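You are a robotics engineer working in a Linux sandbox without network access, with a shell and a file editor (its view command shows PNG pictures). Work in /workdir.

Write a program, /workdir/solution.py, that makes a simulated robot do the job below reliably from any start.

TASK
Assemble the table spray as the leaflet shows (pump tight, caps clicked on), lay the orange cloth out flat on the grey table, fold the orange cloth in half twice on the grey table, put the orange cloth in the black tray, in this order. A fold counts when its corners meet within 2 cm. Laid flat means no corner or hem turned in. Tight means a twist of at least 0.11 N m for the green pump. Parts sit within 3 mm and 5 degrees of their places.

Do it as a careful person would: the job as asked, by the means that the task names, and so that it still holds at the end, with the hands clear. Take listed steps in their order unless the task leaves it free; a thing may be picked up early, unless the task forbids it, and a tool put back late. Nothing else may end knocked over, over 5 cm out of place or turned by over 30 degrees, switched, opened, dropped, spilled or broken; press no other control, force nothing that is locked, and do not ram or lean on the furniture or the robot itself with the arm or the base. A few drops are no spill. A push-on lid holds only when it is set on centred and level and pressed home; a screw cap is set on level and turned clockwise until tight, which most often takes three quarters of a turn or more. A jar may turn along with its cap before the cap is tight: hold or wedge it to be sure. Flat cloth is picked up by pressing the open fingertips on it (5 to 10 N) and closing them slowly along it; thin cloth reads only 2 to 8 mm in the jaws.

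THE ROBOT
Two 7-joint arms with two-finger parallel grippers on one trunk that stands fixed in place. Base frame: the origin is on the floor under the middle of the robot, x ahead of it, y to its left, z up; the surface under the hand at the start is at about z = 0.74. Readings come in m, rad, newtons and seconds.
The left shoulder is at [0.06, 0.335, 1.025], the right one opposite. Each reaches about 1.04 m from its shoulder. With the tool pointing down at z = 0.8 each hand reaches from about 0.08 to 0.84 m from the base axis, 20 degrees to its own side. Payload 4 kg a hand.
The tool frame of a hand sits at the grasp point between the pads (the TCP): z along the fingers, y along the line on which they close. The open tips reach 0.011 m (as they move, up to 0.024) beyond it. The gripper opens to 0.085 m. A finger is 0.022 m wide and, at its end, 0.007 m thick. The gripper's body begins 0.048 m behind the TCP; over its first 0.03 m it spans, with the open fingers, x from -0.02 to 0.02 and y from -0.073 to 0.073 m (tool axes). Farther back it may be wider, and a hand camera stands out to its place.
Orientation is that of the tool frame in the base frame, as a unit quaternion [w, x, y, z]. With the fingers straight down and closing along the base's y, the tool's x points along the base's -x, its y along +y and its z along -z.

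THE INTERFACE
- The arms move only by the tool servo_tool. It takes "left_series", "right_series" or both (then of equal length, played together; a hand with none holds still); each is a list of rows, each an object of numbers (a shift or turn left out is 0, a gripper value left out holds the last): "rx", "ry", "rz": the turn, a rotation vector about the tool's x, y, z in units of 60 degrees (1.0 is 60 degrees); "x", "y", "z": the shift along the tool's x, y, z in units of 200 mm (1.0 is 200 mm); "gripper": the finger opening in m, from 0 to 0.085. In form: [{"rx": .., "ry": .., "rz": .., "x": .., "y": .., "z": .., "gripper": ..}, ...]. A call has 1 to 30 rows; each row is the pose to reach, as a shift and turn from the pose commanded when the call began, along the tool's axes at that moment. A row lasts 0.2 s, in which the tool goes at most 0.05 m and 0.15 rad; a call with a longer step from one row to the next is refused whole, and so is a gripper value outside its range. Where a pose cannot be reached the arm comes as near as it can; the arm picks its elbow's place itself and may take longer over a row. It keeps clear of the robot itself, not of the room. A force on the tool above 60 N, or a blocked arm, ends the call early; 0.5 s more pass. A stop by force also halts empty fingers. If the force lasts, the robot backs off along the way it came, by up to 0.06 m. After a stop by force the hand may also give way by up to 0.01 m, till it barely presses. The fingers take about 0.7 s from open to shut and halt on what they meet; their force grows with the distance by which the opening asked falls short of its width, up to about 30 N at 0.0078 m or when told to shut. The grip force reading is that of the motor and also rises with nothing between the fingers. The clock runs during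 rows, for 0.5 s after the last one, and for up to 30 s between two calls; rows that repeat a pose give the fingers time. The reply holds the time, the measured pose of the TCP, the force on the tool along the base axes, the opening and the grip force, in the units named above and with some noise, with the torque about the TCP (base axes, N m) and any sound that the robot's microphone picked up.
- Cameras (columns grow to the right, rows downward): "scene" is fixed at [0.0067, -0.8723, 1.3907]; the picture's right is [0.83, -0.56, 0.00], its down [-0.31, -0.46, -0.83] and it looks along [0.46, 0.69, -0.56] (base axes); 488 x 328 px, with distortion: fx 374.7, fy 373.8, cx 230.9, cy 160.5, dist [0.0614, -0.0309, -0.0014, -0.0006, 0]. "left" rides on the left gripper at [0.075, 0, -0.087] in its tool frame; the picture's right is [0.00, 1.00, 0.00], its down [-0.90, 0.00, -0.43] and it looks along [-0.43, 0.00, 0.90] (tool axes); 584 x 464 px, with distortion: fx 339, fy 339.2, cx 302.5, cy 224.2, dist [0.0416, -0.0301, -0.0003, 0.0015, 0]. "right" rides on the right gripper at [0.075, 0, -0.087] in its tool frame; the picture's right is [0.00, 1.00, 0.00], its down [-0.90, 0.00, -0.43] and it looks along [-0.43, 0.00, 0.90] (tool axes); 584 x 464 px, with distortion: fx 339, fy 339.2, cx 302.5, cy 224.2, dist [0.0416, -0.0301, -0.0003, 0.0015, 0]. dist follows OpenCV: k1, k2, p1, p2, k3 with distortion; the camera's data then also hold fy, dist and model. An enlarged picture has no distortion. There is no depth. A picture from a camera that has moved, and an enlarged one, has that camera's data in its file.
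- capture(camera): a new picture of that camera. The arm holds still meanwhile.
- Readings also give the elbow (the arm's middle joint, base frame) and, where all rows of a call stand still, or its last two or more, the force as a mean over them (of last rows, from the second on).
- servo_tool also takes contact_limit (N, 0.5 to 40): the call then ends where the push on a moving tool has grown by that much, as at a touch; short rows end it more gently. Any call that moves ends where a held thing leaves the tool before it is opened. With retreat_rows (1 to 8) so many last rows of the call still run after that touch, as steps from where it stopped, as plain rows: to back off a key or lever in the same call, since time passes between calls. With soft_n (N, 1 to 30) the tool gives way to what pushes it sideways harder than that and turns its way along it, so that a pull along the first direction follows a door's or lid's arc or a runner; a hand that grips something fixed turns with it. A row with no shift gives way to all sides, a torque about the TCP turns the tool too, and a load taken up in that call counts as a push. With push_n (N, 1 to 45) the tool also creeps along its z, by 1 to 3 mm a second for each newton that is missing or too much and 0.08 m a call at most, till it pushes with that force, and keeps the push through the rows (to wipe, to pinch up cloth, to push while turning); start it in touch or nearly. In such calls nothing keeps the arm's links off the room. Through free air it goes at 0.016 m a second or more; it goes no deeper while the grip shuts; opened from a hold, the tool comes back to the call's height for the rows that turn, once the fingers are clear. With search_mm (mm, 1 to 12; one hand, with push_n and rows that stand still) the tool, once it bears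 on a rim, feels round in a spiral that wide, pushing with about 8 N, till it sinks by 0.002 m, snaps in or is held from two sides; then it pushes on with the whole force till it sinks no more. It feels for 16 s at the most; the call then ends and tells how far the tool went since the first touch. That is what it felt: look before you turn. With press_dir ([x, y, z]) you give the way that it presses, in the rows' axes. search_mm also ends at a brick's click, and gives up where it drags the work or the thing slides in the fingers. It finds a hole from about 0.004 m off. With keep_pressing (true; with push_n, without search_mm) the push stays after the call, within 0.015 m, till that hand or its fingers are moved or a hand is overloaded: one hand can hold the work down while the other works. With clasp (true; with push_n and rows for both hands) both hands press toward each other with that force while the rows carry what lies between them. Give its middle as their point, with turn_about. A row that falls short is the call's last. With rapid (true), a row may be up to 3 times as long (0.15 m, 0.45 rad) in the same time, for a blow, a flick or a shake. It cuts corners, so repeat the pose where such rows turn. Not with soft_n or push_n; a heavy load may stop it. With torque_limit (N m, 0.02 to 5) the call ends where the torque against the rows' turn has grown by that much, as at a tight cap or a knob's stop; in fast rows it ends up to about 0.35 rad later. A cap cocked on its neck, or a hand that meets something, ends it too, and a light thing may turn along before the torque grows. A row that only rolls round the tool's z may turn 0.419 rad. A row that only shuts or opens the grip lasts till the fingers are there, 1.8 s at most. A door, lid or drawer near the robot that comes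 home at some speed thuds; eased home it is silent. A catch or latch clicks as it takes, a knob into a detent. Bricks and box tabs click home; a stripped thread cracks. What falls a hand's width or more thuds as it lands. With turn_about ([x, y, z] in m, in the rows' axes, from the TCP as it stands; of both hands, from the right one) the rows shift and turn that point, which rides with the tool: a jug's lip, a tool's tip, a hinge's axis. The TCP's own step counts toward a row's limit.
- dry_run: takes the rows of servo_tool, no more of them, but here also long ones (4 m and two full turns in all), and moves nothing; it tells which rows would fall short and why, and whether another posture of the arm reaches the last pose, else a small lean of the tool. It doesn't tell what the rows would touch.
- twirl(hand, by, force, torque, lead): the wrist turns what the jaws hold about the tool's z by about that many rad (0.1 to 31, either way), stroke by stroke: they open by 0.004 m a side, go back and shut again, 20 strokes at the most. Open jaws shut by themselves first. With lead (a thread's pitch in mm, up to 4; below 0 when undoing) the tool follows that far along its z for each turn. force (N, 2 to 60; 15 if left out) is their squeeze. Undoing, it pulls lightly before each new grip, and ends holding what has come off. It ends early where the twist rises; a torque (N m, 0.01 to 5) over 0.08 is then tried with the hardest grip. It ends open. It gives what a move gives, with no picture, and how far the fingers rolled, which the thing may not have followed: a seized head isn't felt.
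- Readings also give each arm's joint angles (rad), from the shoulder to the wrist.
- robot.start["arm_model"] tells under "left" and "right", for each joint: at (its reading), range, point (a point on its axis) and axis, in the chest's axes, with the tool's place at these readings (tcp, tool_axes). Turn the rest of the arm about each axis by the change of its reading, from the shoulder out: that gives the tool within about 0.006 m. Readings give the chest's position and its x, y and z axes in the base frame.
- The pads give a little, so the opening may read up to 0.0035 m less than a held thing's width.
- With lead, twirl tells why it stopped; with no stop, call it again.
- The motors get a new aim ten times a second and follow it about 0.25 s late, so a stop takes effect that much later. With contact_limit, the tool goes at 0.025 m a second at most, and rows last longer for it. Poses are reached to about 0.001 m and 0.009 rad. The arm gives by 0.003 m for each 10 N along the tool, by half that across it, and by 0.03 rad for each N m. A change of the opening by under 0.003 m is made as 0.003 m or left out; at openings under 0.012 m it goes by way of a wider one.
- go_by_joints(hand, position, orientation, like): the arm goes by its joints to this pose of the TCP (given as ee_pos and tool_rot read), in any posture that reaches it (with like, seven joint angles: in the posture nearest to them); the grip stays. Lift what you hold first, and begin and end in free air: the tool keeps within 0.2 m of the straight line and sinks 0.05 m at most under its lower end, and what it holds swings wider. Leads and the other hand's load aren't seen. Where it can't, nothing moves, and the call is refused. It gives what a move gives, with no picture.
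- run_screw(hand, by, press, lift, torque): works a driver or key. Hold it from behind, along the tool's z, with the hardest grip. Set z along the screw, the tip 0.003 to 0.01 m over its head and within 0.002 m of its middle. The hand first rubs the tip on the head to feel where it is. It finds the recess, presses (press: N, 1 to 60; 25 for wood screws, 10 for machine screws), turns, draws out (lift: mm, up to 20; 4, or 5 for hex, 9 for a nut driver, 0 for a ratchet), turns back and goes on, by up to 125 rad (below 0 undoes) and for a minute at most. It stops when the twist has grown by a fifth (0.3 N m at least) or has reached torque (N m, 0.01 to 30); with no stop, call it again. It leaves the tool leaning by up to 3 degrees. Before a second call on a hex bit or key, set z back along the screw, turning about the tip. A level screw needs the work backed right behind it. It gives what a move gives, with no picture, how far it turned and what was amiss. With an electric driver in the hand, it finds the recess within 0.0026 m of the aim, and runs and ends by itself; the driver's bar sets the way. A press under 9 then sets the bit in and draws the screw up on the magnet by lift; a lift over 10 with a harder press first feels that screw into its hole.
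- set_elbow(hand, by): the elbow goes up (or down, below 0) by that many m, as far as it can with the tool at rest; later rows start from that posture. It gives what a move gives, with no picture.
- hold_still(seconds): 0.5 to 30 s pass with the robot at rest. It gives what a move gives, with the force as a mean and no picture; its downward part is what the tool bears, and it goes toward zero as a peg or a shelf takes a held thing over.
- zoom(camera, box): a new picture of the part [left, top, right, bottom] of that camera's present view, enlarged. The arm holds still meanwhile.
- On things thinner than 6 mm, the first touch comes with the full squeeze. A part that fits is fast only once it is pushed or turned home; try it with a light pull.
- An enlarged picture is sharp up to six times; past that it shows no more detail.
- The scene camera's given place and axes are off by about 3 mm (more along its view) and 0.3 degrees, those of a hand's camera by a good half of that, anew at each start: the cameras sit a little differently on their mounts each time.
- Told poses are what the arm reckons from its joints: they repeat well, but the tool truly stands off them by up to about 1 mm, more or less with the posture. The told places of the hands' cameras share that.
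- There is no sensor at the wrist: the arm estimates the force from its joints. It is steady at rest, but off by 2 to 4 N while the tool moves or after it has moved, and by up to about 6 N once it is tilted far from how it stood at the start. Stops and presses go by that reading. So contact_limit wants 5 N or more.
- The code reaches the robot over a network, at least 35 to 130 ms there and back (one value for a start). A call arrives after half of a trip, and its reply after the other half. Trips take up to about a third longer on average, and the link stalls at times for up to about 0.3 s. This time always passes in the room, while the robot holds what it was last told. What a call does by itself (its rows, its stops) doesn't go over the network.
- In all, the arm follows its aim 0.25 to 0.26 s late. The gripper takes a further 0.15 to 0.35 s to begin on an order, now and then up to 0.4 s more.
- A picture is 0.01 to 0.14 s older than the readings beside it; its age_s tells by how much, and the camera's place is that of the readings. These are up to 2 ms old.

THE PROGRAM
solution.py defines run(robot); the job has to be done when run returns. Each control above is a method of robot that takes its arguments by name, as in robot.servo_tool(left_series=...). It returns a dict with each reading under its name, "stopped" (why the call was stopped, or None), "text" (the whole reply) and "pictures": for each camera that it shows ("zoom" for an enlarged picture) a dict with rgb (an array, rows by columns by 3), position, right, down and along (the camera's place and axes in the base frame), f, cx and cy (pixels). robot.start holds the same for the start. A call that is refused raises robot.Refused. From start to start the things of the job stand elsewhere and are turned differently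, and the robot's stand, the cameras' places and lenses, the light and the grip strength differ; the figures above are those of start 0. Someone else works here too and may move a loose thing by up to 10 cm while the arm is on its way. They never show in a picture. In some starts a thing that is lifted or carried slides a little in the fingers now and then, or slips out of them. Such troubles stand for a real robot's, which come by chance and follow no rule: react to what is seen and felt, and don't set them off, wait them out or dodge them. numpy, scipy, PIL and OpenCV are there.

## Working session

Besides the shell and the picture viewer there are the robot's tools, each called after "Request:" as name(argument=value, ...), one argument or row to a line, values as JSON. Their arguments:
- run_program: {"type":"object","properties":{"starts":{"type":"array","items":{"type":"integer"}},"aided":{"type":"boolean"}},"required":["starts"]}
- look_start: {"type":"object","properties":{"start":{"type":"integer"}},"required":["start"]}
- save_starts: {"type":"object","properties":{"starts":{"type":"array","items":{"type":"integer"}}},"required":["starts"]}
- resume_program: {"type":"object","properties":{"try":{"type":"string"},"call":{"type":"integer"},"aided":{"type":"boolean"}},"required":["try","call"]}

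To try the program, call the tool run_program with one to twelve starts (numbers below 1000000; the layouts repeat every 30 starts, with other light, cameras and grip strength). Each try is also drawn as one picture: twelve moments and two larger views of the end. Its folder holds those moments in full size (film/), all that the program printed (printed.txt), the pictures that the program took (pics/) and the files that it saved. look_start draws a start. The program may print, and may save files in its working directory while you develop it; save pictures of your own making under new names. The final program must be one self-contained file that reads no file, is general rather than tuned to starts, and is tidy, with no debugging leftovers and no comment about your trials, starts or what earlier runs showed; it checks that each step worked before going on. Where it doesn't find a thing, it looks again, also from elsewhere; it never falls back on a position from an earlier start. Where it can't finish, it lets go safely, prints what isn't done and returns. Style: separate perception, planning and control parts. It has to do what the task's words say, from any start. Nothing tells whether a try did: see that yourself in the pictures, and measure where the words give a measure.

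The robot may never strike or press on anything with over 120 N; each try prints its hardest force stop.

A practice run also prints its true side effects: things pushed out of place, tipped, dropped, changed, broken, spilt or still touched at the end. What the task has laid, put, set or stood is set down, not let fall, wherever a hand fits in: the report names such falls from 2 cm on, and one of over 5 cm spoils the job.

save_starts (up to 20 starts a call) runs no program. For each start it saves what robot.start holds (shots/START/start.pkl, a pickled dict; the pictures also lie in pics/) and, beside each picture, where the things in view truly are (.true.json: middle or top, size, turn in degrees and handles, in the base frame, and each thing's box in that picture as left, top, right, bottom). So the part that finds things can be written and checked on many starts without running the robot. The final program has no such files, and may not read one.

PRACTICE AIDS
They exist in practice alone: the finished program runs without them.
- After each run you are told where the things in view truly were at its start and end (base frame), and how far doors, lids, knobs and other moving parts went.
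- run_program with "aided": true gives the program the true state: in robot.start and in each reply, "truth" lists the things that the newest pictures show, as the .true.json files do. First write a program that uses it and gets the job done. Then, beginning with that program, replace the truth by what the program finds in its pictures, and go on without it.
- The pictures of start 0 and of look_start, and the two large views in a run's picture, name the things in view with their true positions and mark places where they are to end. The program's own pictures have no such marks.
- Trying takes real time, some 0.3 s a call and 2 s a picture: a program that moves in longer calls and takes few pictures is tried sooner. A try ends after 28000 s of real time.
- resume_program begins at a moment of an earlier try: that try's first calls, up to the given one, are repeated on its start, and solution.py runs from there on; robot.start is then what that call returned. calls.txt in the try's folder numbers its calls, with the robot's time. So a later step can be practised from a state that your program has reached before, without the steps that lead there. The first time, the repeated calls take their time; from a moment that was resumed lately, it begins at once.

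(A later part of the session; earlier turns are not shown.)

```bash
cd /workdir && ls && wc -l solution.py src/* && cat tools/build.sh && cat dev/n0.py dev/n1.py dev/n2.py dev/common.py
```

```text
__pycache__
data.jsonl
dev
log.txt
pics
runs
shots
solution.py
src
src_076
src_old
src_v2
src_v3
start0
tools
v
  2277 solution.py
     5 src/00_head.py
   118 src/10_base.py
    45 src/12_solids.py
    80 src/20_view.py
   248 src/22_cloth.py
    94 src/24_room.py
   120 src/26_parts.py
    46 src/28_survey.py
   128 src/30_planning.py
   327 src/32_plan_cloth.py
   128 src/34_plan_spray.py
   195 src/40_control.py
    58 src/41_survey.py
   328 src/42_cloth_work.py
   337 src/43_assembly.py
    20 src/50_job.py
  4554 total
#!/bin/bash
# build.sh [dev files...]: src only if none
cd /workdir
if [ $# -eq 0 ]; then cat src/*.py > solution.py; else cat src/*.py dev/common.py "$@" > solution.py; fi
python3 tools/check.py && date
def colour_cast(p): return np.ones(3)
def setup(robot):
    st=dict(robot.start); st['pictures']={**dict.fromkeys(SIDES),**st.get('pictures',{})}; robot.start=st
    arms=Arms(robot); start=os.getcwd().split('start')[-1]
    for s in SIDES:
        import glob
        f=sorted(glob.glob(f'/workdir/runs/076_start{start}/pics/000_{s}.png'))[0]
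        px=cv2.blur(cv2.imread(f)[...,::-1].astype(np.float32),(5,5))[:224].reshape(-1,3)+1; arms.casts[s]=np.median(px/px.mean(1,keepdims=True),0)
    arms.call('capture',camera='scene'); arms.call('capture',camera='right'); T=TRUTH
    t=T['cloth tray']; e=T['grey table']['top'][0]-0.34
    l=T.get('leaflet',dict(centre=[e+0.53,T['grey table']['top'][1]+0.05],yaw=-90)); r=Room(e,T["grey table"]["top"][1]+0.6,Block(np.array(l['centre'][:2]),l['yaw']+90,LEAFLET_HALF,0.265,0.57),Block(np.array(t['top'][:2]),t['yaw'],(0.11,0.11),0.03))
    c=np.array(T['orange cloth']['corners'])[:,:2]
    r.cloth=Cloth(resampled(np.vstack([np.linspace(a,b,30) for a,b in zip(c,np.roll(c,-1,0))])),None,None,None,None,True)
    r.stand=np.array([0.5,0.5]); r.mat=Mat(0.5,0.0); W=ClothWork(arms,r)
    W.spine=max((heading(r.tray.angle+k) for k in(0,90,180,270)),key=lambda w:-w[1])
    return arms,W
K0=77
def run(robot):
  try:
    arms,W=setup(robot); k=(int(os.path.basename(os.getcwd())[:3])-K0)%3; floor=TRAY_FLOOR
    CTX.update(stage='st'); W.look_closely(floor)
    def tug(press,opening,first):
        stack=W.stack; m,routes=plan_tug(stack,floor,W.solids,np.zeros(2)); (side,route),=routes.items()
        arms.go({side:route[0].raised(0.05)},opening); arms.move(side,route[0].raised(0.01),speed=0.012); arms.stand([side],[opening]*7,push_n=first)
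        W.slide_jaws([side],[*np.arange(opening,0.012,-0.004)[1:],0.,0.,0.,0.],(0.,0.),press); log('RESULT tug',press,opening,'jaws',arms.opening(side),'slip',mm(stack.ways@stack.slip))
        arms.move(side,*route[1:],speed=0.005); W.smooth_out([side],opening,-stack.ways[0])
    def rub(press):
        stack=W.stack; spot=stack.top_corner+np.array([0.045,0.03])@stack.ways; goal=spot+stack.slip
        m,r=best(best_together({s:[[fingertips(spot,floor+0.01,bearing(stack.ways[0])+t),fingertips(goal,floor+0.01,bearing(stack.ways[0])+t)] for t in(90,270)]},0.0,W.solids,0.01) for s in SIDES[::-1])
        (side,route),=r.items(); arms.go({side:route[0].raised(0.04)},0.0); arms.move(side,route[0].raised(0.004),speed=0.012); f0=arms.force(side)[2]
        arms.stand([side],[0.0]*7,push_n=press); z=arms.pose(side).p[2]; log('RESULT rub',press,'slip',mm(stack.ways@stack.slip),'z',mm(z-route[0].p[2]+0.01),'f',f0,arms.force(side)[2])
        arms.move(side,route[1].at_z(z),speed=0.002); arms.move(side,arms.pose(side).raised(0.05),speed=0.012)
    for it in range(4):
        if W.stack is None: break
        (lambda:tug(4.0,0.03,6.0),lambda:rub(3.0+it),lambda:tug(2.5,0.024,4.0))[k]()
        W.look_closely(floor)
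  except Exception: log('FAILED',traceback.format_exc())
def run(robot):
  try:
    arms,W=setup(robot); floor=TRAY_FLOOR
    CTX.update(stage='st'); W.look_closely(floor)
    def tug(opening,aside):
        stack=W.stack; m,routes=plan_tug(stack,floor,W.solids,np.array(aside)); (side,route),=routes.items()
        arms.go({side:route[0].raised(0.05)},opening); arms.move(side,route[0].raised(0.012),speed=0.012); f0=arms.force(side)[2]; arms.stand([side],[opening]*7,push_n=6.0)
        z=arms.pose(side).p[2]; log('RESULT contact',round((z-route[0].p[2]+0.003)*1000,1),'f',f0,arms.force(side)[2])
        arms.move(side,arms.pose(side).raised(0.012),speed=0.006)
        for h in (0.0055,0.0045,0.0035,0.0025,0.0015):
            p=route[0].at_z(z+h); arms.move(side,p.raised(0.003),p,grip=opening,speed=0.003,rest=2); f=arms.force(side)[2]; zz=arms.pose(side).p[2]-z
            arms.stand([side],[*np.arange(opening,0.012,-0.004)[1:],0.,0.,0.,0.])
            log('RESULT  up',h,round(zz*1000,1),'f',f,'jaws',arms.opening(side))
            if arms.opening(side)>0.0007: break
            arms.move(side,p.raised(0.008),speed=0.004); arms.grip(side,opening)
        if arms.opening(side)<0.0055: arms.move(side,*route[1:],speed=0.005); W.smooth_out([side],opening,-stack.ways[0])
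        else: W.slide_jaws([side],np.linspace(0.013,opening,8),(0.,0.),4.0); W.let_go([side],opening)
    for o,a in ((0.03,(0,0)),(0.03,(0.015,0.01)),(0.03,(0,0))):
        if W.stack is None: break
        tug(o,a); W.look_closely(floor)
  except Exception: log('FAILED',traceback.format_exc())

import pickle, time, json, traceback, os
_LOG=open('log.txt','w'); _J=open('data.jsonl','w'); CTX={}
def log(*a): print(*a,file=_LOG,flush=True)
TRUTH={}
np.set_printoptions(precision=4,suppress=True,linewidth=200)
def mm(a): return np.round(np.array(a)*1000).astype(int).tolist()
NM=dict(zip(PARTS,("white mister bottle","yellow neck ring","green pump","spray button","blue cover")))
def corners(): return np.array(TRUTH['orange cloth']['own_corners']) if 'orange cloth' in TRUTH else np.zeros((4,3))
def rec(**k):
    t=TRUTH.get('orange cloth',{}); print(json.dumps(dict(CTX,n=_N[0],C=corners(),open=t.get('lies_open'),top=t.get('top_z'),**k),default=lambda a:np.asarray(a).tolist()),file=_J,flush=True)
def err1():
    C=corners()[:,:2]; return min(max(norm(C[0]-C[1]),norm(C[2]-C[3])),max(norm(C[0]-C[3]),norm(C[1]-C[2])))
def err2():
    C=corners()[:,:2]; return max(norm(a-b) for a in C for b in C)
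_call=Arms.call
_N=[0]
def _logged(self,control,**kw):
    rep=_call(self,control,**kw); _N[0]+=1
    for t in rep.get('truth') or []: TRUTH[t['name']]=t
    if control not in('capture','zoom'):
        sides=[s for s in SIDES if s+'_series' in kw or kw.get('hand')==s]
        opt={k:v for k,v in kw.items() if not k.endswith('series')}
        s=''.join(f" {h[0].upper()} {rep[h+'_ee_pos']} y{self.pose(h).yaw:.0f} l{np.round(self.pose(h).lean)} J{np.round(rep[h+'_joint angles'],1).tolist()} F{rep[h+'_wrist_force']} o{rep[h+'_opening']} g{rep[h+'_finger_force']:.0f}" for h in sides)
        extra={k:v for k,v in rep.items() if not k.startswith(('left_','right_','chest','left joints','right joints')) and k not in('text','truth','pictures','time_s','stopped') and not k.startswith('stopped in')}
        log(f"  [{_N[0]}] {rep['time_s']} {control[:5]} {opt or ''}{s} {(rep['stopped'] or '').replace('the force on the tool changed by as much as was asked','TOUCH').replace('stopped in row','r').split('; the commanded pose now')[0][:160]} {extra or ''}")
        if CTX.get('stage') in('f1','f2','st'): rec(tag='call',hands={h:[*rep[h+'_ee_pos'],rep[h+'_opening']] for h in sides})
    return rep
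Arms.call=_logged
_PIC=[None]; _vinit=View.__init__
def _init(self,p,*a): _PIC[0]=p; _vinit(self,p,*a)
View.__init__=_init
def wrap(owner,name,after,before=None):
    G=owner if isinstance(owner,dict) else None
    old=G[name] if G else getattr(owner,name)
    def new(*a,**k):
        if before: before(*a,**k)
        r=old(*a,**k)
        try: after(r,*a,**k)
        except Exception: log('HOOKFAIL',traceback.format_exc())
        return r
    if G: G[name]=new
    else: setattr(owner,name,new)
def _save(kind): return lambda v,*a,**k: pickle.dump((_PIC[0],dict(TRUTH),v.grey),open(f'{_N[0]:03d}_{kind}.pkl','wb'))
wrap(Arms,'capture',_save('cap')); wrap(Arms,'zoom',_save('zoom'))
def _seen(c,W,*a):
    q,g=c.quadrangle(); st=CTX.get('stage','')
    rec(tag='seen'+st,quad=q,gaps=g,area=c.area,hem=c.hem.mean(),seams=len(c.seams),whole=bool(c.whole),spine=W.spine,tray=[*W.room.tray.xy,W.room.tray.angle])
    log('SEEN',st,'t',W.arms.state['time_s'],'sides',mm(side_lengths(q)),'gaps',mm(g),'area %.4f hem %.2f'%(c.area,c.hem.mean()),len(c.seams),c.whole,'| true',TRUTH.get('orange cloth',{}).get('lies_open'),'err1',mm(err1()),'err2',mm(err2()),'tray',mm(c.centre-W.room.tray.xy))
def _stack(c,W,*a):
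    if CTX.get('stage') not in('f2','st'): return
    s=as_stack(c,W.spine,np.zeros(2))
    if s is None: return log('STACK None',mm(err2()))
    o=np.argsort(-s.ways@W.spine); C=corners(); C=C[np.argsort(C[:,2])]; P=((C[:,:2]-s.corner)@s.ways.T)[:,o]
    log('STACK',CTX['stage'],'short',mm(s.short[o]),'hid',mm(s.hidden[o]),'' if s.smooth else 'ROUGH','est',mm(s.spread),'true',mm(err2()),'3d',mm(max(norm(a-b) for a in C for b in C)),str(mm(P)).replace(' ',''),'z',str(mm(C[:,2]-TABLE_Z)).replace(' ',''))
wrap(ClothWork,'look',_seen); wrap(ClothWork,'look',_stack)
def _pinched(r,W,poses,*a): jaws=[W.arms.opening(s) for s in poses]; rec(tag='pinched',jaws=jaws,ok=r); log('PINCH',r,mm(jaws))
wrap(ClothWork,'keep_hold',lambda r,W,s,*a:log('PINCH',r)); wrap(ClothWork,'keep_hold',lambda *a:None,lambda W,s,*a:log('JAWS',[W.arms.opening(x) for x in s]))
for _n,_s in (('flatten','lay'),('fold_once','f1'),('fold_again','f2'),('stow','st'),('shake_out','undo'),('move_aside','aside')):
    wrap(ClothWork,_n,(lambda *a:CTX.update(stage='lay')) if _s=='undo' else (lambda *a:None),lambda W,s=_s:(CTX.update(stage=s),log('STAGE',s,W.arms.state['time_s'])))
wrap(globals(),'plan_tug',lambda r,*a:log('PLAN tug',mm(r[0]),r[1][0]))
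wrap(globals(),'plan_station',lambda r,*a:log('STATION',r and r[0][-1]))
wrap(Assembly,'hold_bottle',lambda r,A:log('HELD',r,len(A.failed_holds),A.hold and round(bearing(A.hold.lean))))
for _n in ('plan_first_fold','plan_second_fold','plan_stow'):
    wrap(globals(),_n,lambda r,*a,n=_n: CTX.get('stage')==dict(plan_first_fold='f1',plan_second_fold='f2',plan_stow='st')[n] and log('PLAN',n,mm(r[0])))
wrap(globals(),'covered_ends',lambda r,strip,s:log('COVERED',mm(r),mm(norm(r))))
wrap(ClothWork,'neaten',lambda c,W,f:log('NEATENED',CTX['stage'],W.stack and mm(W.stack.spread),mm(err2())))
wrap(ClothWork,'fold_once',lambda c,W:log('F1',lies_halved(c),'true',mm(err1())))
wrap(ClothWork,'fold_and_stow',lambda ok,W:log('ROUND',W.allowed,ok,W.arms.state['time_s']))
wrap(globals(),'find_squint',lambda r,s:log('SQUINT',len(s),np.round(r*500,1),[(np.round(v.origin,3),mm(c.centroid)) for v,c in s]))
def HOOK(tag,part,*x):
    t=TRUTH.get(NM[part]); b=TRUTH.get(NM[BOTTLE])
    if t and b: log('HOOK',tag,part.name,*x,'rel',mm(np.array(t['centre'][:2])-b['centre'][:2]),'off',mm(t['foot_top_z'][0]-TABLE_Z-part.seat),'tilt',t['tilt'],'| bottle tilt',b['tilt'])
    else: log('HOOK',tag,part.name,*x)
wrap(Assembly,'bring',lambda r,A,p:HOOK('bears',p,r)); wrap(Assembly,'gap_below',lambda r,A,p:HOOK('gap',p,r)); wrap(Assembly,'take',lambda r,A,p:log('TOOK',p.name,A.tilt))
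wrap(Assembly,'search',lambda r,A,p,k:log('SEARCHED',p.name,k)); wrap(Assembly,'still_there',lambda r,A,s,p,*a:r or log('GONE',s,p.name))
wrap(Arms,'unwind',lambda r,A,s:log('UNWOUND',s))
wrap(globals(),'survey',lambda room,arms:log('ROOM',room.edge,room.leaflet,room.tray,{p.name:x for p,x in room.places.items()}))
wrap(globals(),'plan_mat',lambda m,*a:log('MAT',m))
```

```bash
cd /workdir && diff -r src_076 src | head -700
```

```text
diff -r src_076/22_cloth.py src/22_cloth.py
58c58,59
<         tips = np.flatnonzero((bends == ndimage.maximum_filter1d(bends, 21, mode="wrap")) & (bends > 50) & (bends < 128))
---
>         peaks = bends == ndimage.maximum_filter1d(bends, 21, mode="wrap")
>         tips = np.flatnonzero(peaks & (bends > 50) & (bends < 128))
126c127
<     """How far along two ways from a corner of the outline the top layer begins: it is what the innermost hem encloses."""
---
>     """How far along two ways from a corner of the outline the top layer begins: the innermost hem encloses it."""
132a134,144
> 
> 
> def top_shortfall(strip):
>     """How far the top layer of a once folded cloth ends short all along the near side; zero if it is no such strip."""
>     corners = strip.quadrangle()[0]
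>     edge, outward, depth = side_toward(corners, -AHEAD)
>     near = sorted(corners, key=lambda corner: (edge - corner) @ outward)[:2]
>     if not (0.135 < depth < 0.16 and norm(near[0] - near[1]) > 0.28):
>         return 0.0
>     short = min(top_inset(strip, corner, np.array([-outward, unit(edge - corner)]))[0] for corner in near)
>     return float(short) if 0.0 < short < 0.02 else 0.0
diff -r src_076/24_room.py src/24_room.py
40,41c40,41
< def find_tray(view):
<     """(how clearly it shows, the tray): a square with a dark rim."""
---
> def find_tray(view, edge):
>     """(how clearly it shows, the tray): a square with a dark rim, beyond the table's edge."""
49a50
>         scores *= places[:, 0] > edge + 0.06
diff -r src_076/26_parts.py src/26_parts.py
27c27
< CLEAR_MARK, FAINT_MARK = 0.13, 0.08               # the least scores that show a part: anywhere, and where it is expected
---
> CLEAR_MARK, FAINT_MARK = 0.13, 0.08               # the least scores that show a part: anywhere, and where it is sought
37c37
<     lead = {"yellow": np.minimum(np.log(green / blue), 2 * np.log(1.45 * green / red)),
---
>     lead = {"yellow": np.minimum(np.log(green / blue), 4 * np.log(1.4 * green / red)),
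diff -r src_076/30_planning.py src/30_planning.py
18c18
<     """Spheres (x, y, z, radius) in the tool frame round both fingers."""
---
>     """Spheres (x, y, z, radius) in the tool frame round both fingers, and along the way that their tips close."""
22c22,23
<     return np.array(one + [[x, -y, z, radius] for x, y, z, radius in one])
---
>     between = [[0, y, tip - 0.006, 0.0065] for y in np.linspace(-half, half, 7)[1:-1]]
>     return np.array(one + [[x, -y, z, radius] for x, y, z, radius in one] + between)
45c46
<     columns = min(float((Post(shoulder[:2], 0.07, 0.36).distance(centres) - radii).min()) for shoulder in SHOULDER.values())
---
>     columns = min(float((Post(SHOULDER[each][:2], 0.07, 0.36).distance(centres) - radii).min()) for each in SIDES)
121c122,123
<     for back, height, yaw in itertools.product((0.0, 0.05, 0.1, 0.15), (0.46, 0.43, 0.4), (90.0, 70.0, 110.0, 50.0, 130.0)):
---
>     yaws = (90.0, 70.0, 110.0, 50.0, 130.0)
>     for back, height, yaw in itertools.product((0.0, 0.05, 0.1, 0.15), (0.46, 0.43, 0.4), yaws):
diff -r src_076/32_plan_cloth.py src/32_plan_cloth.py
126c126
<                 hems = cloth.hem[cloth.stretch(first, 0, 0.03)].mean() + cloth.hem[cloth.stretch(second, -0.03, 0)].mean()
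---
>                 hems = sum(cloth.hem[cloth.stretch(*part)].mean() for part in ((first, 0, 0.03), (second, -0.03, 0)))
163a164
>                 lean = inward * (12.0 if span < 0.2 else 0.0)
165c166
<                                   *lay_stroke(mat, places[side], yaw + turn, inward * (12.0 if span < 0.2 else 0.0))[::4]]
---
>                                   *lay_stroke(mat, places[side], yaw + turn, lean)[::4]]
230c231,232
<         return fingertips(edge - outward * (self.opening / 2 - self.outside), 0.0, yaw, -outward * self.lean, self.opening)
---
>         middle = edge - outward * (self.opening / 2 - self.outside)
>         return fingertips(middle, 0.0, yaw, -outward * self.lean, self.opening)
288,289c290,291
<     """(margin, routes): one hand pinches up the top layer near its corner, and shifts it over the others. The pad
<     that opens toward the corner does the last of the way."""
---
>     """(margin, (side, route)): one hand pinches up the top layer near its corner, and shifts it over the others.
>     The pad that opens toward the corner does the last of the way."""
303c305
<     return margin, chosen
---
>     return margin, chosen.popitem()
314c316,317
<         route = [scoop.start(spine, outward, yaw), fingertips(held, 0.03, yaw), fingertips(held + outward * 0.01, 0.07, yaw)]
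---
>         route = [scoop.start(spine, outward, yaw), fingertips(held, 0.03, yaw),
>                  fingertips(held + outward * 0.01, 0.07, yaw)]
318c321,322
<         margin = min(route_fitness("right", route, 0.0, solids), fitness("right", [route[0], opened], scoop.opening, solids))
---
>         margin = min(route_fitness("right", route, 0.0, solids),
>                      fitness("right", [route[0], opened], scoop.opening, solids))
322,323c326,327
<     ways = [heading(tray.angle + turn) for turn in (0, 90, 180, 270)]
<     return best(rate(way, twist) for way in sorted(ways, key=lambda way: -way @ outward)[:2] for twist in (90.0, -90.0))[1]
---
>     ways = sorted((heading(tray.angle + turn) for turn in (0, 90, 180, 270)), key=lambda way: -way @ outward)
>     return best(rate(way, twist) for way in ways[:2] for twist in (90.0, -90.0))[1]
diff -r src_076/34_plan_spray.py src/34_plan_spray.py
47c47,48
<         lambda yaw, tilt: [grip_pose(part, xy, part.stands, yaw, tilt), sight_pose(xy, part.stands + part.mark_height, yaw)],
---
>         lambda yaw, tilt: [grip_pose(part, xy, part.stands, yaw, tilt),
>                            sight_pose(xy, part.stands + part.mark_height, yaw)],
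90c91,92
<     gaps = np.min([solid.distance(on_table(spots.reshape(-1, 2), 0.005)) for solid in solids], axis=0).reshape(spots.shape[:2])
---
>     points = on_table(spots.reshape(-1, 2), 0.005)
>     gaps = np.min([solid.distance(points) for solid in solids], axis=0).reshape(spots.shape[:2])
100c102,103
<     return [np.array([spots[cell] for cell in way]) for (x, y), way in ways.items() if gaps[x, y] > 0.055 and x % 2 == y % 2 == 0]
---
>     return [np.array([spots[cell] for cell in way]) for (x, y), way in ways.items()
>             if gaps[x, y] > 0.055 and x % 2 == y % 2 == 0]
diff -r src_076/40_control.py src/40_control.py
192c192,193
<         return self._view(side, self.call("zoom", camera=side, box=view.box_round(points, margin))["pictures"]["zoom"], view.grey)
---
>         reply = self.call("zoom", camera=side, box=view.box_round(points, margin))
>         return self._view(side, reply["pictures"]["zoom"], view.grey)
diff -r src_076/41_survey.py src/41_survey.py
33c33
< def note_part(room, views, part, mark=None, height=None, ruled_out=()):
---
> def note_part(room, views, part, mark=None, height=None, ruled_out=(), enough=CLEAR_MARK):
37c37
<     if clearness > CLEAR_MARK:
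---
>     if clearness > enough:
47c47,49
<         clearness, room.tray = best(find_tray(view) for view in views["right"])
---
>         if room.edge is None:
>             continue
>         clearness, room.tray = best(find_tray(view, room.edge) for view in views["right"])
49c51
<         if room.edge and room.cloth and clearness > CLEAR_TRAY:
---
>         if room.cloth and clearness > CLEAR_TRAY:
diff -r src_076/42_cloth_work.py src/42_cloth_work.py
2c2,11
< SPREADS = (0.0145,) * 4 + (0.015, 0.015, 0.016, 0.017, 0.018, 0.02)     # of the corners, that will do in each round
---
> SPREADS = (0.0145,) * 3 + (0.015,) * 4 + (0.016,) * 3 + (0.017, 0.017, 0.018, 0.02)     # that will do in each round
> 
> 
> def beginnings(routes):
>     return {side: route[0] for side, route in routes.items()}
> 
> 
> def closing(opening):
>     """The openings, one a row, that shut the jaws slowly."""
>     return [*np.arange(opening, 0.012, -0.004)[1:], 0.0, 0.0, 0.0, 0.0]
9c18,21
<         self.arms, self.room, self.mat = arms, room, room.mat
---
>         self.arms, self.room = arms, room
>         self.steps_done = 0                       # of: laying flat, first fold, second fold, putting away
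>         self.allowed = SPREADS[0]                 # the spread of the corners that will do
>         self.aim = 0.0                            # how much farther off than planned the ridge is pinched up
15a28,31
>     def mat(self):
>         return self.room.mat
> 
>     @property
65,67c81,83
<         for spot in [self.room.tray.xy + shift for shift in ((0.0, 0.0), (0.05, -0.08), (0.05, 0.08))]:
<             self.arms.go({"right": plan_view(spot, 0.44, self.solids, ["right"])[1]}, 0.085)
<             clearness, tray = find_tray(self.arms.capture("right"))
---
>         for shift in ((0.0, 0.0), (0.05, -0.08), (0.05, 0.08), (0.2, -0.1), (0.2, 0.15)):
>             self.arms.go({"right": plan_view(self.room.tray.xy + shift, 0.44, self.solids, ["right"])[1]}, 0.085)
>             clearness, tray = find_tray(self.arms.capture("right"), self.room.edge)
81c97,98
<             tracks[side] = [pose.shifted(np.r_[outward, 0.0] * (max(opening, 0.008) - first) / 2) for opening in openings]
---
>             tracks[side] = [pose.shifted(np.r_[outward, 0.0] * (max(opening, 0.008) - first) / 2)
>                             for opening in openings]
84,86c101,102
<     def pinch(self, poses, opening, press, jaws=ANY_CLOTH, outward=(0.0, 0.0)):
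<         """Presses the open pads on the cloth and closes them along it; tells whether the jaws then read as they should.
<         If not, the hands are empty again."""
---
>     def press_on(self, poses, opening, press):
>         """Sets the open pads down on the cloth; tells whether they got there."""
91,98c107,118
<         if all(arms.reached(side, pose.raised(0.01)) for side, pose in poses.items()):
<             arms.stand(poses, [opening] * 7, push_n=max(press, 6.0))
<             if not self.slide_jaws(poses, [*np.arange(opening, 0.012, -0.004)[1:], 0.0, 0.0, 0.0, 0.0], outward, press):
<                 arms.stand(poses, [0.0] * 4, push_n=press)
<             if all(jaws[0] < arms.opening(side) < jaws[1] for side in poses):
<                 return True
<             self.slide_jaws(poses, np.linspace(0.013, opening, 8), outward, 4.0)
<         self.let_go(poses, opening)
---
>         if not all(arms.reached(side, pose.raised(0.01)) for side, pose in poses.items()):
>             self.let_go(poses, opening)
>             return False
>         arms.stand(poses, [opening] * 7, push_n=max(press, 6.0))
>         return True
> 
>     def keep_hold(self, sides, jaws, opening, outward=(0.0, 0.0)):
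>         """Tells whether the shut jaws read as they should. If not, the hands are emptied again."""
>         if all(jaws[0] < self.arms.opening(side) < jaws[1] for side in sides):
>             return True
>         self.slide_jaws(sides, np.linspace(0.013, opening, 8), outward, 4.0)
>         self.let_go(sides, opening)
100a121,143
>     def pinch(self, poses, opening, press, jaws=ANY_CLOTH, outward=(0.0, 0.0)):
>         """Presses the open pads on the cloth and closes them along it; tells whether they hold it."""
>         if not self.press_on(poses, opening, press):
>             return False
>         if not self.slide_jaws(poses, closing(opening), outward, press):
>             self.arms.stand(poses, [0.0] * 4, push_n=press)
>         return self.keep_hold(poses, jaws, opening, outward)
> 
>     def nip(self, side, pose):
>         """Takes the top layer alone: closes the pads where they barely touch it, and lower if they stay empty."""
>         arms = self.arms
>         if not self.press_on({side: pose}, TOP_PINCH, 6.0):
>             return False
>         pressed = pose.at_z(arms.pose(side).p[2])
>         for rise in (0.0055, 0.0035, 0.0015):
>             arms.move(side, pressed.raised(0.012), speed=0.006)
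>             arms.grip(side, TOP_PINCH)
>             arms.move(side, pressed.raised(rise), speed=0.003, rest=2)
>             arms.stand([side], closing(TOP_PINCH))
>             if arms.opening(side) > ONE_LAYER[0]:
>                 break
>         return self.keep_hold([side], ONE_LAYER, TOP_PINCH)
> 
102c145
<         return self.pinch({side: route[0] for side, route in routes.items()}, scoop.opening, scoop.press, ALL_LAYERS, outward)
---
>         return self.pinch(beginnings(routes), scoop.opening, scoop.press, ALL_LAYERS, outward)
158c201
<         held = self.pinch({side: route[0] for side, route in routes.items()}, opening, 5.0, jaws)
---
>         held = self.pinch(beginnings(routes), opening, 5.0, jaws)
175c218,219
<             spots = self.look().outline.mean(axis=0) + self.chance.uniform(-0.002, 0.002, (20, 2)) * np.arange(20)[:, None]
---
>             middle = self.look().outline.mean(axis=0)
>             spots = middle + self.chance.uniform(-0.002, 0.002, (20, 2)) * np.arange(20)[:, None]
199,200c243,245
<         margin, routes = plan_first_fold(self.corners, self.mat, self.room.tray, self.solids)
<         if margin > -0.004 and self.pinch({side: route[0] for side, route in routes.items()}, RIDGE_PINCH, 10.0):
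---
>         """A top layer that falls short corrects the aim for the next time."""
>         margin, routes = plan_first_fold(self.corners + AHEAD * self.aim, self.mat, self.room.tray, self.solids)
>         if margin > -0.004 and self.pinch(beginnings(routes), RIDGE_PINCH, 10.0):
202c247,249
<         return self.look(0.44, 0.005)
---
>         strip = self.look(0.44, 0.005)
>         self.aim = 0.75 * self.aim + 0.5 * top_shortfall(strip)
>         return strip
221c268,269
<             if stack is None or stack.spread < NEAT or norm(stack.covered) > HOPELESS or not 0.006 < norm(stack.slip) < 0.04:
---
>             if (stack is None or stack.spread < (self.allowed if attempt else NEAT) or norm(stack.covered) > HOPELESS
>                     or not 0.006 < norm(stack.slip) < 0.04):
223c271,272
<             margin, routes = plan_tug(stack, floor, self.solids, self.chance.uniform(-0.002, 0.003, 2) * attempt)
---
>             aside = self.chance.uniform(-0.002, 0.003, 2) * attempt
>             margin, (side, route) = plan_tug(stack, floor, self.solids, aside)
226,228c275,277
<             if self.pinch({side: route[0] for side, route in routes.items()}, TOP_PINCH, 4.0, ONE_LAYER):
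<                 self.arms.move_all({side: route[1:] for side, route in routes.items()}, speed=0.005)
<                 self.smooth_out(routes, TOP_PINCH, -stack.ways[0])
---
>             if self.nip(side, route[0]):
>                 self.arms.move(side, *route[1:], speed=0.005)
>                 self.smooth_out([side], TOP_PINCH, -stack.ways[0])
247,248c296,298
<     def fold_and_stow(self, spread):
<         """Goes from flat to put away; a step that leaves the cloth as it was is done again. Tells whether all went well."""
---
>     def fold_and_stow(self):
>         """Goes from flat to put away; a step that leaves the cloth as it was is done again. Tells whether all
>         went well."""
251c301
<             return stack is not None and stack.smooth and stack.spread < spread
---
>             return stack is not None and stack.smooth and stack.spread < self.allowed
262a313
>             self.steps_done += 1
267c318,321
<         for spread in SPREADS:
---
>         for again, allowed in enumerate(SPREADS):
>             self.steps_done, self.allowed = 0, allowed
>             if again:
>                 self.shake_out()
269c323,324
<             if self.fold_and_stow(spread):
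---
>             self.steps_done += 1
>             if self.fold_and_stow():
271,272d325
<             if spread < SPREADS[-1]:
<                 self.shake_out()
diff -r src_076/43_assembly.py src/43_assembly.py
33c33,34
<         (here, _), (around, seen) = (find_part([view], part, xy - span, xy + span, height=height) for span in (0.005, 0.04))
---
>         (here, _), (around, seen) = (find_part([view], part, xy - span, xy + span, height=height)
>                                      for span in (0.005, 0.04))
45c46,47
<                 lambda yaw, _: [sight_pose(room.places[BOTTLE], self.top_height, yaw)], 0.04, room.solids(), self.hold)[1]
---
>                 lambda yaw, _: [sight_pose(room.places[BOTTLE], self.top_height, yaw)],
>                 0.04, room.solids(), self.hold)[1]
72c74,75
<             note_part(room, views, part, *mark, ruled_out)
---
>             enough = FAINT_MARK if part is missed and part is not BOTTLE else CLEAR_MARK
>             note_part(room, views, part, *mark, ruled_out, enough)
164c167,168
<             if self.close_on(part, xy, part.stands + part.mark_height, grasp, open_for(part)) and self.gripping("left", part):
---
>             if (self.close_on(part, xy, part.stands + part.mark_height, grasp, open_for(part))
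>                     and self.gripping("left", part)):
272a277,286
>     def make_ready(self, part):
>         """Gives the bottle room, and takes hold of it unless that hand would be in the way of taking the part."""
>         room = self.room
>         station = plan_station(room, self.failed_holds)
>         if station is not None:
>             self.shift_bottle(*station)
>         hold = plan_hold(room.places[BOTTLE], room, self.failed_holds)[1]
>         if part in room.places and plan_pick(part, room, hold)[0] > 0.006:
>             self.hold_bottle()
> 
276,278c290,291
<             station = plan_station(self.room, self.failed_holds) if self.hold is None else None
<             if station is not None:
<                 self.shift_bottle(*station)
---
>             if self.hold is None:
>                 self.make_ready(part)
305c318,319
<             for part, means in ((RING, self.slip_on), (PUMP, self.screw_on), (BUTTON, self.click_on), (COVER, self.click_on)):
---
>             for part, means in ((RING, self.slip_on), (PUMP, self.screw_on),
>                                 (BUTTON, self.click_on), (COVER, self.click_on)):
diff -r src_076/50_job.py src/50_job.py
0a1,4
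> STEPS = ("assembling the spray", "laying the cloth flat", "the first fold", "the second fold",
>          "putting the cloth in the tray")
> 
> 
2,3c6
<     arms = Arms(robot)
<     undone = ["assembling the spray", "laying the cloth flat, folding it twice and putting it in the tray"]
---
>     arms, cloth_work = Arms(robot), None
9c12
<         undone.pop(0)
---
>         cloth_work = ClothWork(arms, room)
12c15
<         ClothWork(arms, room).run()
---
>         cloth_work.run()
14a18
>         undone = STEPS[0 if cloth_work is None else 1 + cloth_work.steps_done:]
```

```bash
cd /workdir && cat src/30_planning.py src/34_plan_spray.py && cat src/12_solids.py
```

```text
# ======================================================================================
# Planning: reach and clearance
# ======================================================================================

UPPER_ARM, FOREARM = 0.4208, 0.3143
TRAVEL_Z = 1.02
AMPLE = 0.03                                      # more clearance than this is worth no more

HAND_BALLS = np.array([
    [0, 0, -0.07, 0.024], [0, 0.022, -0.08, 0.022], [0, -0.022, -0.08, 0.022],
    [0, 0.055, -0.072, 0.018], [0, -0.055, -0.072, 0.018],
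    [0, 0, -0.125, 0.041], [0, 0, -0.165, 0.041], [0, 0, -0.21, 0.043], [0, 0, -0.26, 0.05], [0, 0, -0.31, 0.065],
    [0.08, 0, -0.098, 0.021], [0.052, 0, -0.115, 0.012], [0.056, 0.022, -0.152, 0.024], [0.056, -0.022, -0.152, 0.024],
    [-0.039, 0, -0.095, 0.024], [-0.039, 0, -0.108, 0.022]])


def finger_balls(opening):
    """Spheres (x, y, z, radius) in the tool frame round both fingers, and along the way that their tips close."""
    tip, half = tip_reach(opening), opening / 2
    one = [[x, half + 0.004, tip - back, 0.0065] for x in (-0.006, 0.006) for back in (0.006, 0.018, 0.03)]
    one += [[0, half + 0.016, tip - 0.052, 0.017], [0, half / 2 + 0.037, tip - 0.07, 0.017]]
    between = [[0, y, tip - 0.006, 0.0065] for y in np.linspace(-half, half, 7)[1:-1]]
    return np.array(one + [[x, -y, z, radius] for x, y, z, radius in one] + between)


def hand_balls(pose, opening):
    balls = np.vstack([HAND_BALLS, finger_balls(opening)])
    return pose.p + balls[:, :3] @ pose.axes.T, balls[:, 3]


def elbow_place(side, pose):
    """About where the arm puts its elbow: up, and a little to the outside."""
    line = pose.wrist - SHOULDER[side]
    length = min(max(norm(line), 0.2), UPPER_ARM + FOREARM)
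    along = (UPPER_ARM ** 2 - FOREARM ** 2 + length ** 2) / (2 * length)
    way, outward = unit(line), np.array([-0.2, math.copysign(0.25, SHOULDER[side][1]), 1.0])
    return SHOULDER[side] + way * along + unit(outward - way * (outward @ way)) * math.sqrt(
        max(UPPER_ARM ** 2 - along ** 2, 0.0))


def reach_margin(side, pose):
    """How far (m; angles scaled to suit) the pose lies inside what the arm can do."""
    line = pose.wrist - SHOULDER[side]
    bend = math.degrees(math.acos(np.clip(unit(pose.wrist - elbow_place(side, pose)) @ pose.axes[:, 2], -1, 1)))
    centres, radii = hand_balls(pose, 0.04)
    columns = min(float((Post(SHOULDER[each][:2], 0.07, 0.36).distance(centres) - radii).min()) for each in SIDES)
    return min(0.725 - norm(line), norm(line) - 0.255, norm(line[:2]) - 0.12, (113 - bend) * 0.003,
               (162 - abs(wrist_roll(side, pose))) * 0.002, columns - 0.01)


def clearance(pose, opening, solids):
    centres, radii = hand_balls(pose, opening)
    body = len(HAND_BALLS)
    gaps = [(centres[:body, 2] - radii[:body]).min() - TABLE_Z]
    return float(min(gaps + [(solid.distance(centres) - radii).min() for solid in solids]))


def arm_balls(side, pose, opening):
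    centres, radii = hand_balls(pose, opening)
    links = np.vstack([np.linspace(pose.wrist, elbow_place(side, pose), 7),
                       np.linspace(elbow_place(side, pose), SHOULDER[side], 8)])
    return np.vstack([centres, links]), np.r_[radii, np.full(len(links), 0.06)]


def arm_gap(poses, opening):
    """The least distance between the two arms."""
    (a, ra), (b, rb) = (arm_balls(side, poses[side], opening) for side in SIDES)
    return float((np.linalg.norm(a[:, None] - b[None], axis=2) - ra[:, None] - rb[None]).min())


def fitness(side, poses, opening, solids):
    """The tightest margin of one hand over the poses; below zero they will not do."""
    return min([AMPLE] + [min(reach_margin(side, pose), clearance(pose, opening, solids) - 0.005) for pose in poses])


def pair_gap(routes, opening):
    """The margin between the arms on their routes, and above where these begin."""
    left, right = ([overhead(side, routes[side][0]), *routes[side]] for side in SIDES)
    return min([AMPLE] + [arm_gap(dict(zip(SIDES, poses)), opening) - 0.02 for poses in zip(left, right)])


def best(options):
    """Of (score, plan) pairs, the one with the highest score."""
    return max(options, key=lambda option: option[0], default=(-math.inf, None))


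def overhead(side, pose, share=1.0):
    """The pose on the way up to the height for travel, where the hand is not too near level; drawn in as far as the
    arm's length demands."""
    top = replace(pose.at_z(max(pose.p[2], TRAVEL_Z)), lean=pose.lean * 45.0 / max(norm(pose.lean), 45.0))
    pose = pose.toward(top, share)
    line = pose.wrist - SHOULDER[side]
    beyond = norm(line[:2]) - math.sqrt(max(0.72 ** 2 - line[2] ** 2, 0.0))
    return pose.shifted(-unit(line * [1, 1, 0]) * max(beyond, 0.0))


def parked(side):
    """Where an idle hand waits, out of the other's way and out of its pictures."""
    return Pose(np.array([0.41, math.copysign(0.54, SHOULDER[side][1]), 1.04]), 180.0)


def view_pose(xy, height, back, yaw):
    """The hand's pose whose camera looks down on xy from that height, and from so far back."""
    lean = -heading(yaw) * 15 + AHEAD * math.degrees(back / height)
    return Pose(np.zeros(3), yaw, lean).placing(CAMERA_AT, at(xy - AHEAD * back, height))


def plan_view(xy, height, solids, sides=SIDES):
    """A hand and a pose whose camera looks straight down on xy, from as near that height as it can."""
    def rate(side, lower, back, yaw):
        pose = view_pose(xy, height - lower, back, yaw)
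        margin = min(fitness(side, [pose], 0.085, solids), 0.01)
        nearer = -abs(xy[1] - SHOULDER[side][1])
        return 30 * margin - lower - 1.5 * back - 2e-4 * abs(yaw - 180) + 0.01 * nearer, (side, pose)

    return best(rate(side, lower, back, yaw) for side in sides for lower in (0.0, 0.03, 0.06, 0.1)
                for back in (0.0, 0.04, 0.09) for yaw in (180.0, 90.0, 270.0))[1]


def plan_twin_views(side, xy, solids):
    """Two poses, half a turn apart, that hold the hand's camera in the same place over xy; none if it cannot."""
    yaws = (90.0, 70.0, 110.0, 50.0, 130.0)
    for back, height, yaw in itertools.product((0.0, 0.05, 0.1, 0.15), (0.46, 0.43, 0.4), yaws):
        poses = [view_pose(xy, height, back, yaw + turn) for turn in (0.0, 180.0)]
        if fitness(side, poses, 0.085, solids) > 0.005:
            return poses
    return []


# ======================================================================================
# Planning: the spray. The right hand holds the bottle from the side, the left one brings the parts.
# ======================================================================================

SIGHT_RANGE = 0.25                                # from the camera down to a mark that is measured
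HOLD_HEIGHT, HOLD_BEYOND = 0.056, 0.012           # the holding hand's TCP over the table; the bottle's axis ahead of it
YAWS = np.arange(0.0, 360.0, 15.0)


def sight_pose(xy, height, yaw):
    return Pose(np.zeros(3), yaw).placing(CAMERA_AT, at(xy, height + SIGHT_RANGE))


def grip_pose(part, xy, underside, yaw, tilt=0.0):
    """The left hand's pose with the upright part in it; a tilt turns the hand about the line on which it closes."""
    pads = at(xy, underside + part.grip - 0.02 + 0.011 * abs(math.sin(math.radians(tilt))))
    return Pose(np.zeros(3), yaw, heading(yaw) * tilt).placing([0, 0, 0.02], pads)


def open_for(part):
    return 2 * part.radius + 0.02


def beside(other, poses, opening):
    """The left hand's margin to the right one, which stands still at other."""
    if other is None:
        return AMPLE
    return min([AMPLE] + [arm_gap({"left": pose, "right": other}, opening) for pose in poses])


def plan_attitude(route, opening, solids, other=None, tilts=(0.0,)):
    """(margin, yaw, tilt) for the left hand, where route gives its poses for a yaw and a tilt."""
    def rate(yaw, tilt):
        poses = route(yaw, tilt)
        margin = min(fitness("left", poses, opening, solids), beside(other, poses, opening))
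        worth = min(margin, 0.02) - 2e-5 * abs(wrist_roll("left", poses[0])) - 0.0012 * abs(tilt)
        return worth, (margin, float(yaw), tilt)

    return best(rate(yaw, tilt) for tilt in tilts for yaw in YAWS)[1]


def plan_pick(part, room, other):
    """(margin, yaw, tilt) for measuring a part, taking it and carrying it to the bottle."""
    xy = room.places[part]
    margin, yaw, tilt = plan_attitude(
        lambda yaw, tilt: [grip_pose(part, xy, part.stands, yaw, tilt),
                           sight_pose(xy, part.stands + part.mark_height, yaw)],
        open_for(part), room.solids([part]), other, (0.0,) if part is PUMP else (0.0, 12.0, -12.0))
    carried = [overhead("left", Pose(at(place, 0.1), yaw)).raised(0.025 - part.grip)
               for place in np.linspace(xy, room.places[BOTTLE], 5)[:-1]]
    return min(margin, beside(other, carried, 2 * part.radius)), yaw, tilt


def plan_fitting(part, room, other, tilt):
    """The yaw for measuring the bottle with the part in hand, and for setting the part on it."""
    def route(yaw, tilt):
        sight = sight_pose(room.places[BOTTLE], BOTTLE.height, yaw)
        return [grip_pose(part, room.places[BOTTLE], part.seat, yaw, tilt), sight, sight.raised(0.025 - part.grip)]

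    return plan_attitude(route, 2 * part.radius + 0.012, room.solids([BOTTLE]), other, (tilt,))[1]


def plan_hold(xy, room, failed=()):
    """(margin, pose) for the right hand on a bottle at xy, its camera up and its arm far from the loose parts.
    Holds like those that have failed are spurned."""
    def rate(azimuth, dip):
        way = heading(azimuth)
        pose = Pose(at(xy - way * HOLD_BEYOND, HOLD_HEIGHT), azimuth + 180.0, way * (90.0 - dip))
        askew = abs(azimuth - bearing(pose.wrist - SHOULDER["right"]) - 8.0)
        margin = min(fitness("right", [pose.raised(rise) for rise in (0.0, 0.06, 0.19)], 0.085, solids),
                     0.3 * (pose.wrist[0] - 0.1),  # nearer to the trunk, the wrist is in the other arm's way
                     (askew - 30.0) * 0.001)      # a level hand in line with its arm winds the wrist to its stops
        if margin > 0:
            margin = min(margin, max(beside(pose, [grip_pose(RING, xy, RING.seat, azimuth + turn)], 0.04)
                                     for turn in (90.0, 180.0, 270.0)))
        arm = np.linspace(pose.p, pose.wrist, 8)[2:, :2]
        apart = min([0.14] + [np.linalg.norm(arm - place, axis=1).min() for place in room.loose()])
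        spurned = sum(norm(pose.wrist - other.wrist) < 0.1 for other in failed)
        return min(margin, 0.008) + 0.04 * apart - 1e-4 * dip + 2e-5 * askew - 0.009 * spurned, (margin, pose)

    solids = room.obstacles([BOTTLE])
    return best(rate(azimuth, dip) for azimuth in np.arange(0.0, 161.0, 8.0) for dip in (10.0, 16.0))[1]


def ways_across(room, solids, step=0.0125):
    """For each roomy spot that the bottle can reach over free table, the points on the way there."""
    start = room.places[BOTTLE]
    first = tuple(np.maximum((start - (room.edge + 0.06, -0.1)) // step, 0).astype(int))
    spots = grid(start - np.array(first) * step, np.maximum(start + step, (0.76, room.left_end - 0.06)), step)
    points = on_table(spots.reshape(-1, 2), 0.005)
    gaps = np.min([solid.distance(points) for solid in solids], axis=0).reshape(spots.shape[:2])
    free = set(zip(*np.nonzero(gaps >= min(BOTTLE.radius + 0.008, gaps[first]))))
    ways, queue = {}, [(0.0, first, ())]
    while queue:
        length, cell, way = heapq.heappop(queue)
        if cell in free and cell not in ways:
            ways[cell] = (*way, cell)
            for dx, dy in itertools.product((-1, 0, 1), repeat=2):
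                effort = math.hypot(dx, dy) * (1.0 if gaps[cell] > 0.04 else 2.0)
                heapq.heappush(queue, (length + effort, (cell[0] + dx, cell[1] + dy), ways[cell]))
    return [np.array([spots[cell] for cell in way]) for (x, y), way in ways.items()
            if gaps[x, y] > 0.055 and x % 2 == y % 2 == 0]


def plan_shift(room, worth, count=12):
    """(way, yaw) for carrying the bottle just above the table, to the spots of most worth first."""
    solids, underside = room.obstacles([BOTTLE]), room.bottle_height - BOTTLE.height
    for way in sorted(ways_across(room, solids), key=lambda way: 0.001 * len(way) - worth(way[-1]))[:count]:
        margin, yaw, _ = plan_attitude(
            lambda yaw, _: [grip_pose(BOTTLE, xy, underside, yaw) for xy in (*way[::6], way[-1])], 0.06, solids)
        if margin > 0.003:
            yield way, yaw


def plan_station(room, failed):
    """The way for the bottle to take so that the hands have room round it; None if they have that where it stands."""
    def roomy(xy):
        return min([0.1] + [norm(xy - place) for place in room.loose()])

    def worth(xy):
        return roomy(xy) - sum(0.02 for pose in failed if norm(pose.p[:2] - xy) < 0.08)

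    start = room.places[BOTTLE]
    if plan_hold(start, room)[0] > 0.006 and worth(start) > 0.061:
        return None
    return next(((way, yaw) for way, yaw in plan_shift(room, worth, 80) if plan_hold(way[-1], room)[0] > 0.008), None)

@dataclass(frozen=True)
class Post:
    """An upright cylinder that stands on the table."""
    xy: np.ndarray
    radius: float
    height: float

    def distance(self, points):
        out = np.linalg.norm(points[:, :2] - self.xy, axis=1) - self.radius
        over = points[:, 2] - TABLE_Z - self.height
        return np.where((out > 0) & (over > 0), np.hypot(out, over), np.maximum(out, over))


@dataclass(frozen=True)
class Block:
    """A box that stands on the table; its side toward -angle leans back by slope for each unit of height."""
    xy: np.ndarray
    angle: float
    half: tuple
    height: float
    slope: float = 0.0
    hollow: bool = False

    def distance(self, points):
        along = (points[:, :2] - self.xy) @ heading(self.angle)
        across = (points[:, :2] - self.xy) @ heading(self.angle + 90)
        rise = points[:, 2] - TABLE_Z
        front = (self.slope * rise - along - self.half[0]) / math.hypot(1.0, self.slope)
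        gaps = np.array([np.maximum(front, along - self.half[0]), np.abs(across) - self.half[1]])
        level = np.where((gaps > 0).all(axis=0), np.hypot(*gaps), gaps.max(axis=0))
        return np.maximum(np.maximum(level, -0.003 - level) if self.hollow else level, rise - self.height)


@dataclass(frozen=True)
class Heap:
    """Something low with a convex outline (anticlockwise)."""
    hull: np.ndarray
    height: float

    def distance(self, points):
        outward = np.array([-left_of(unit(edge)) for edge in np.roll(self.hull, -1, axis=0) - self.hull])
        out = ((points[:, None, :2] - self.hull) * outward).sum(axis=2).max(axis=1)
        return np.maximum(out, points[:, 2] - TABLE_Z - self.height)
```

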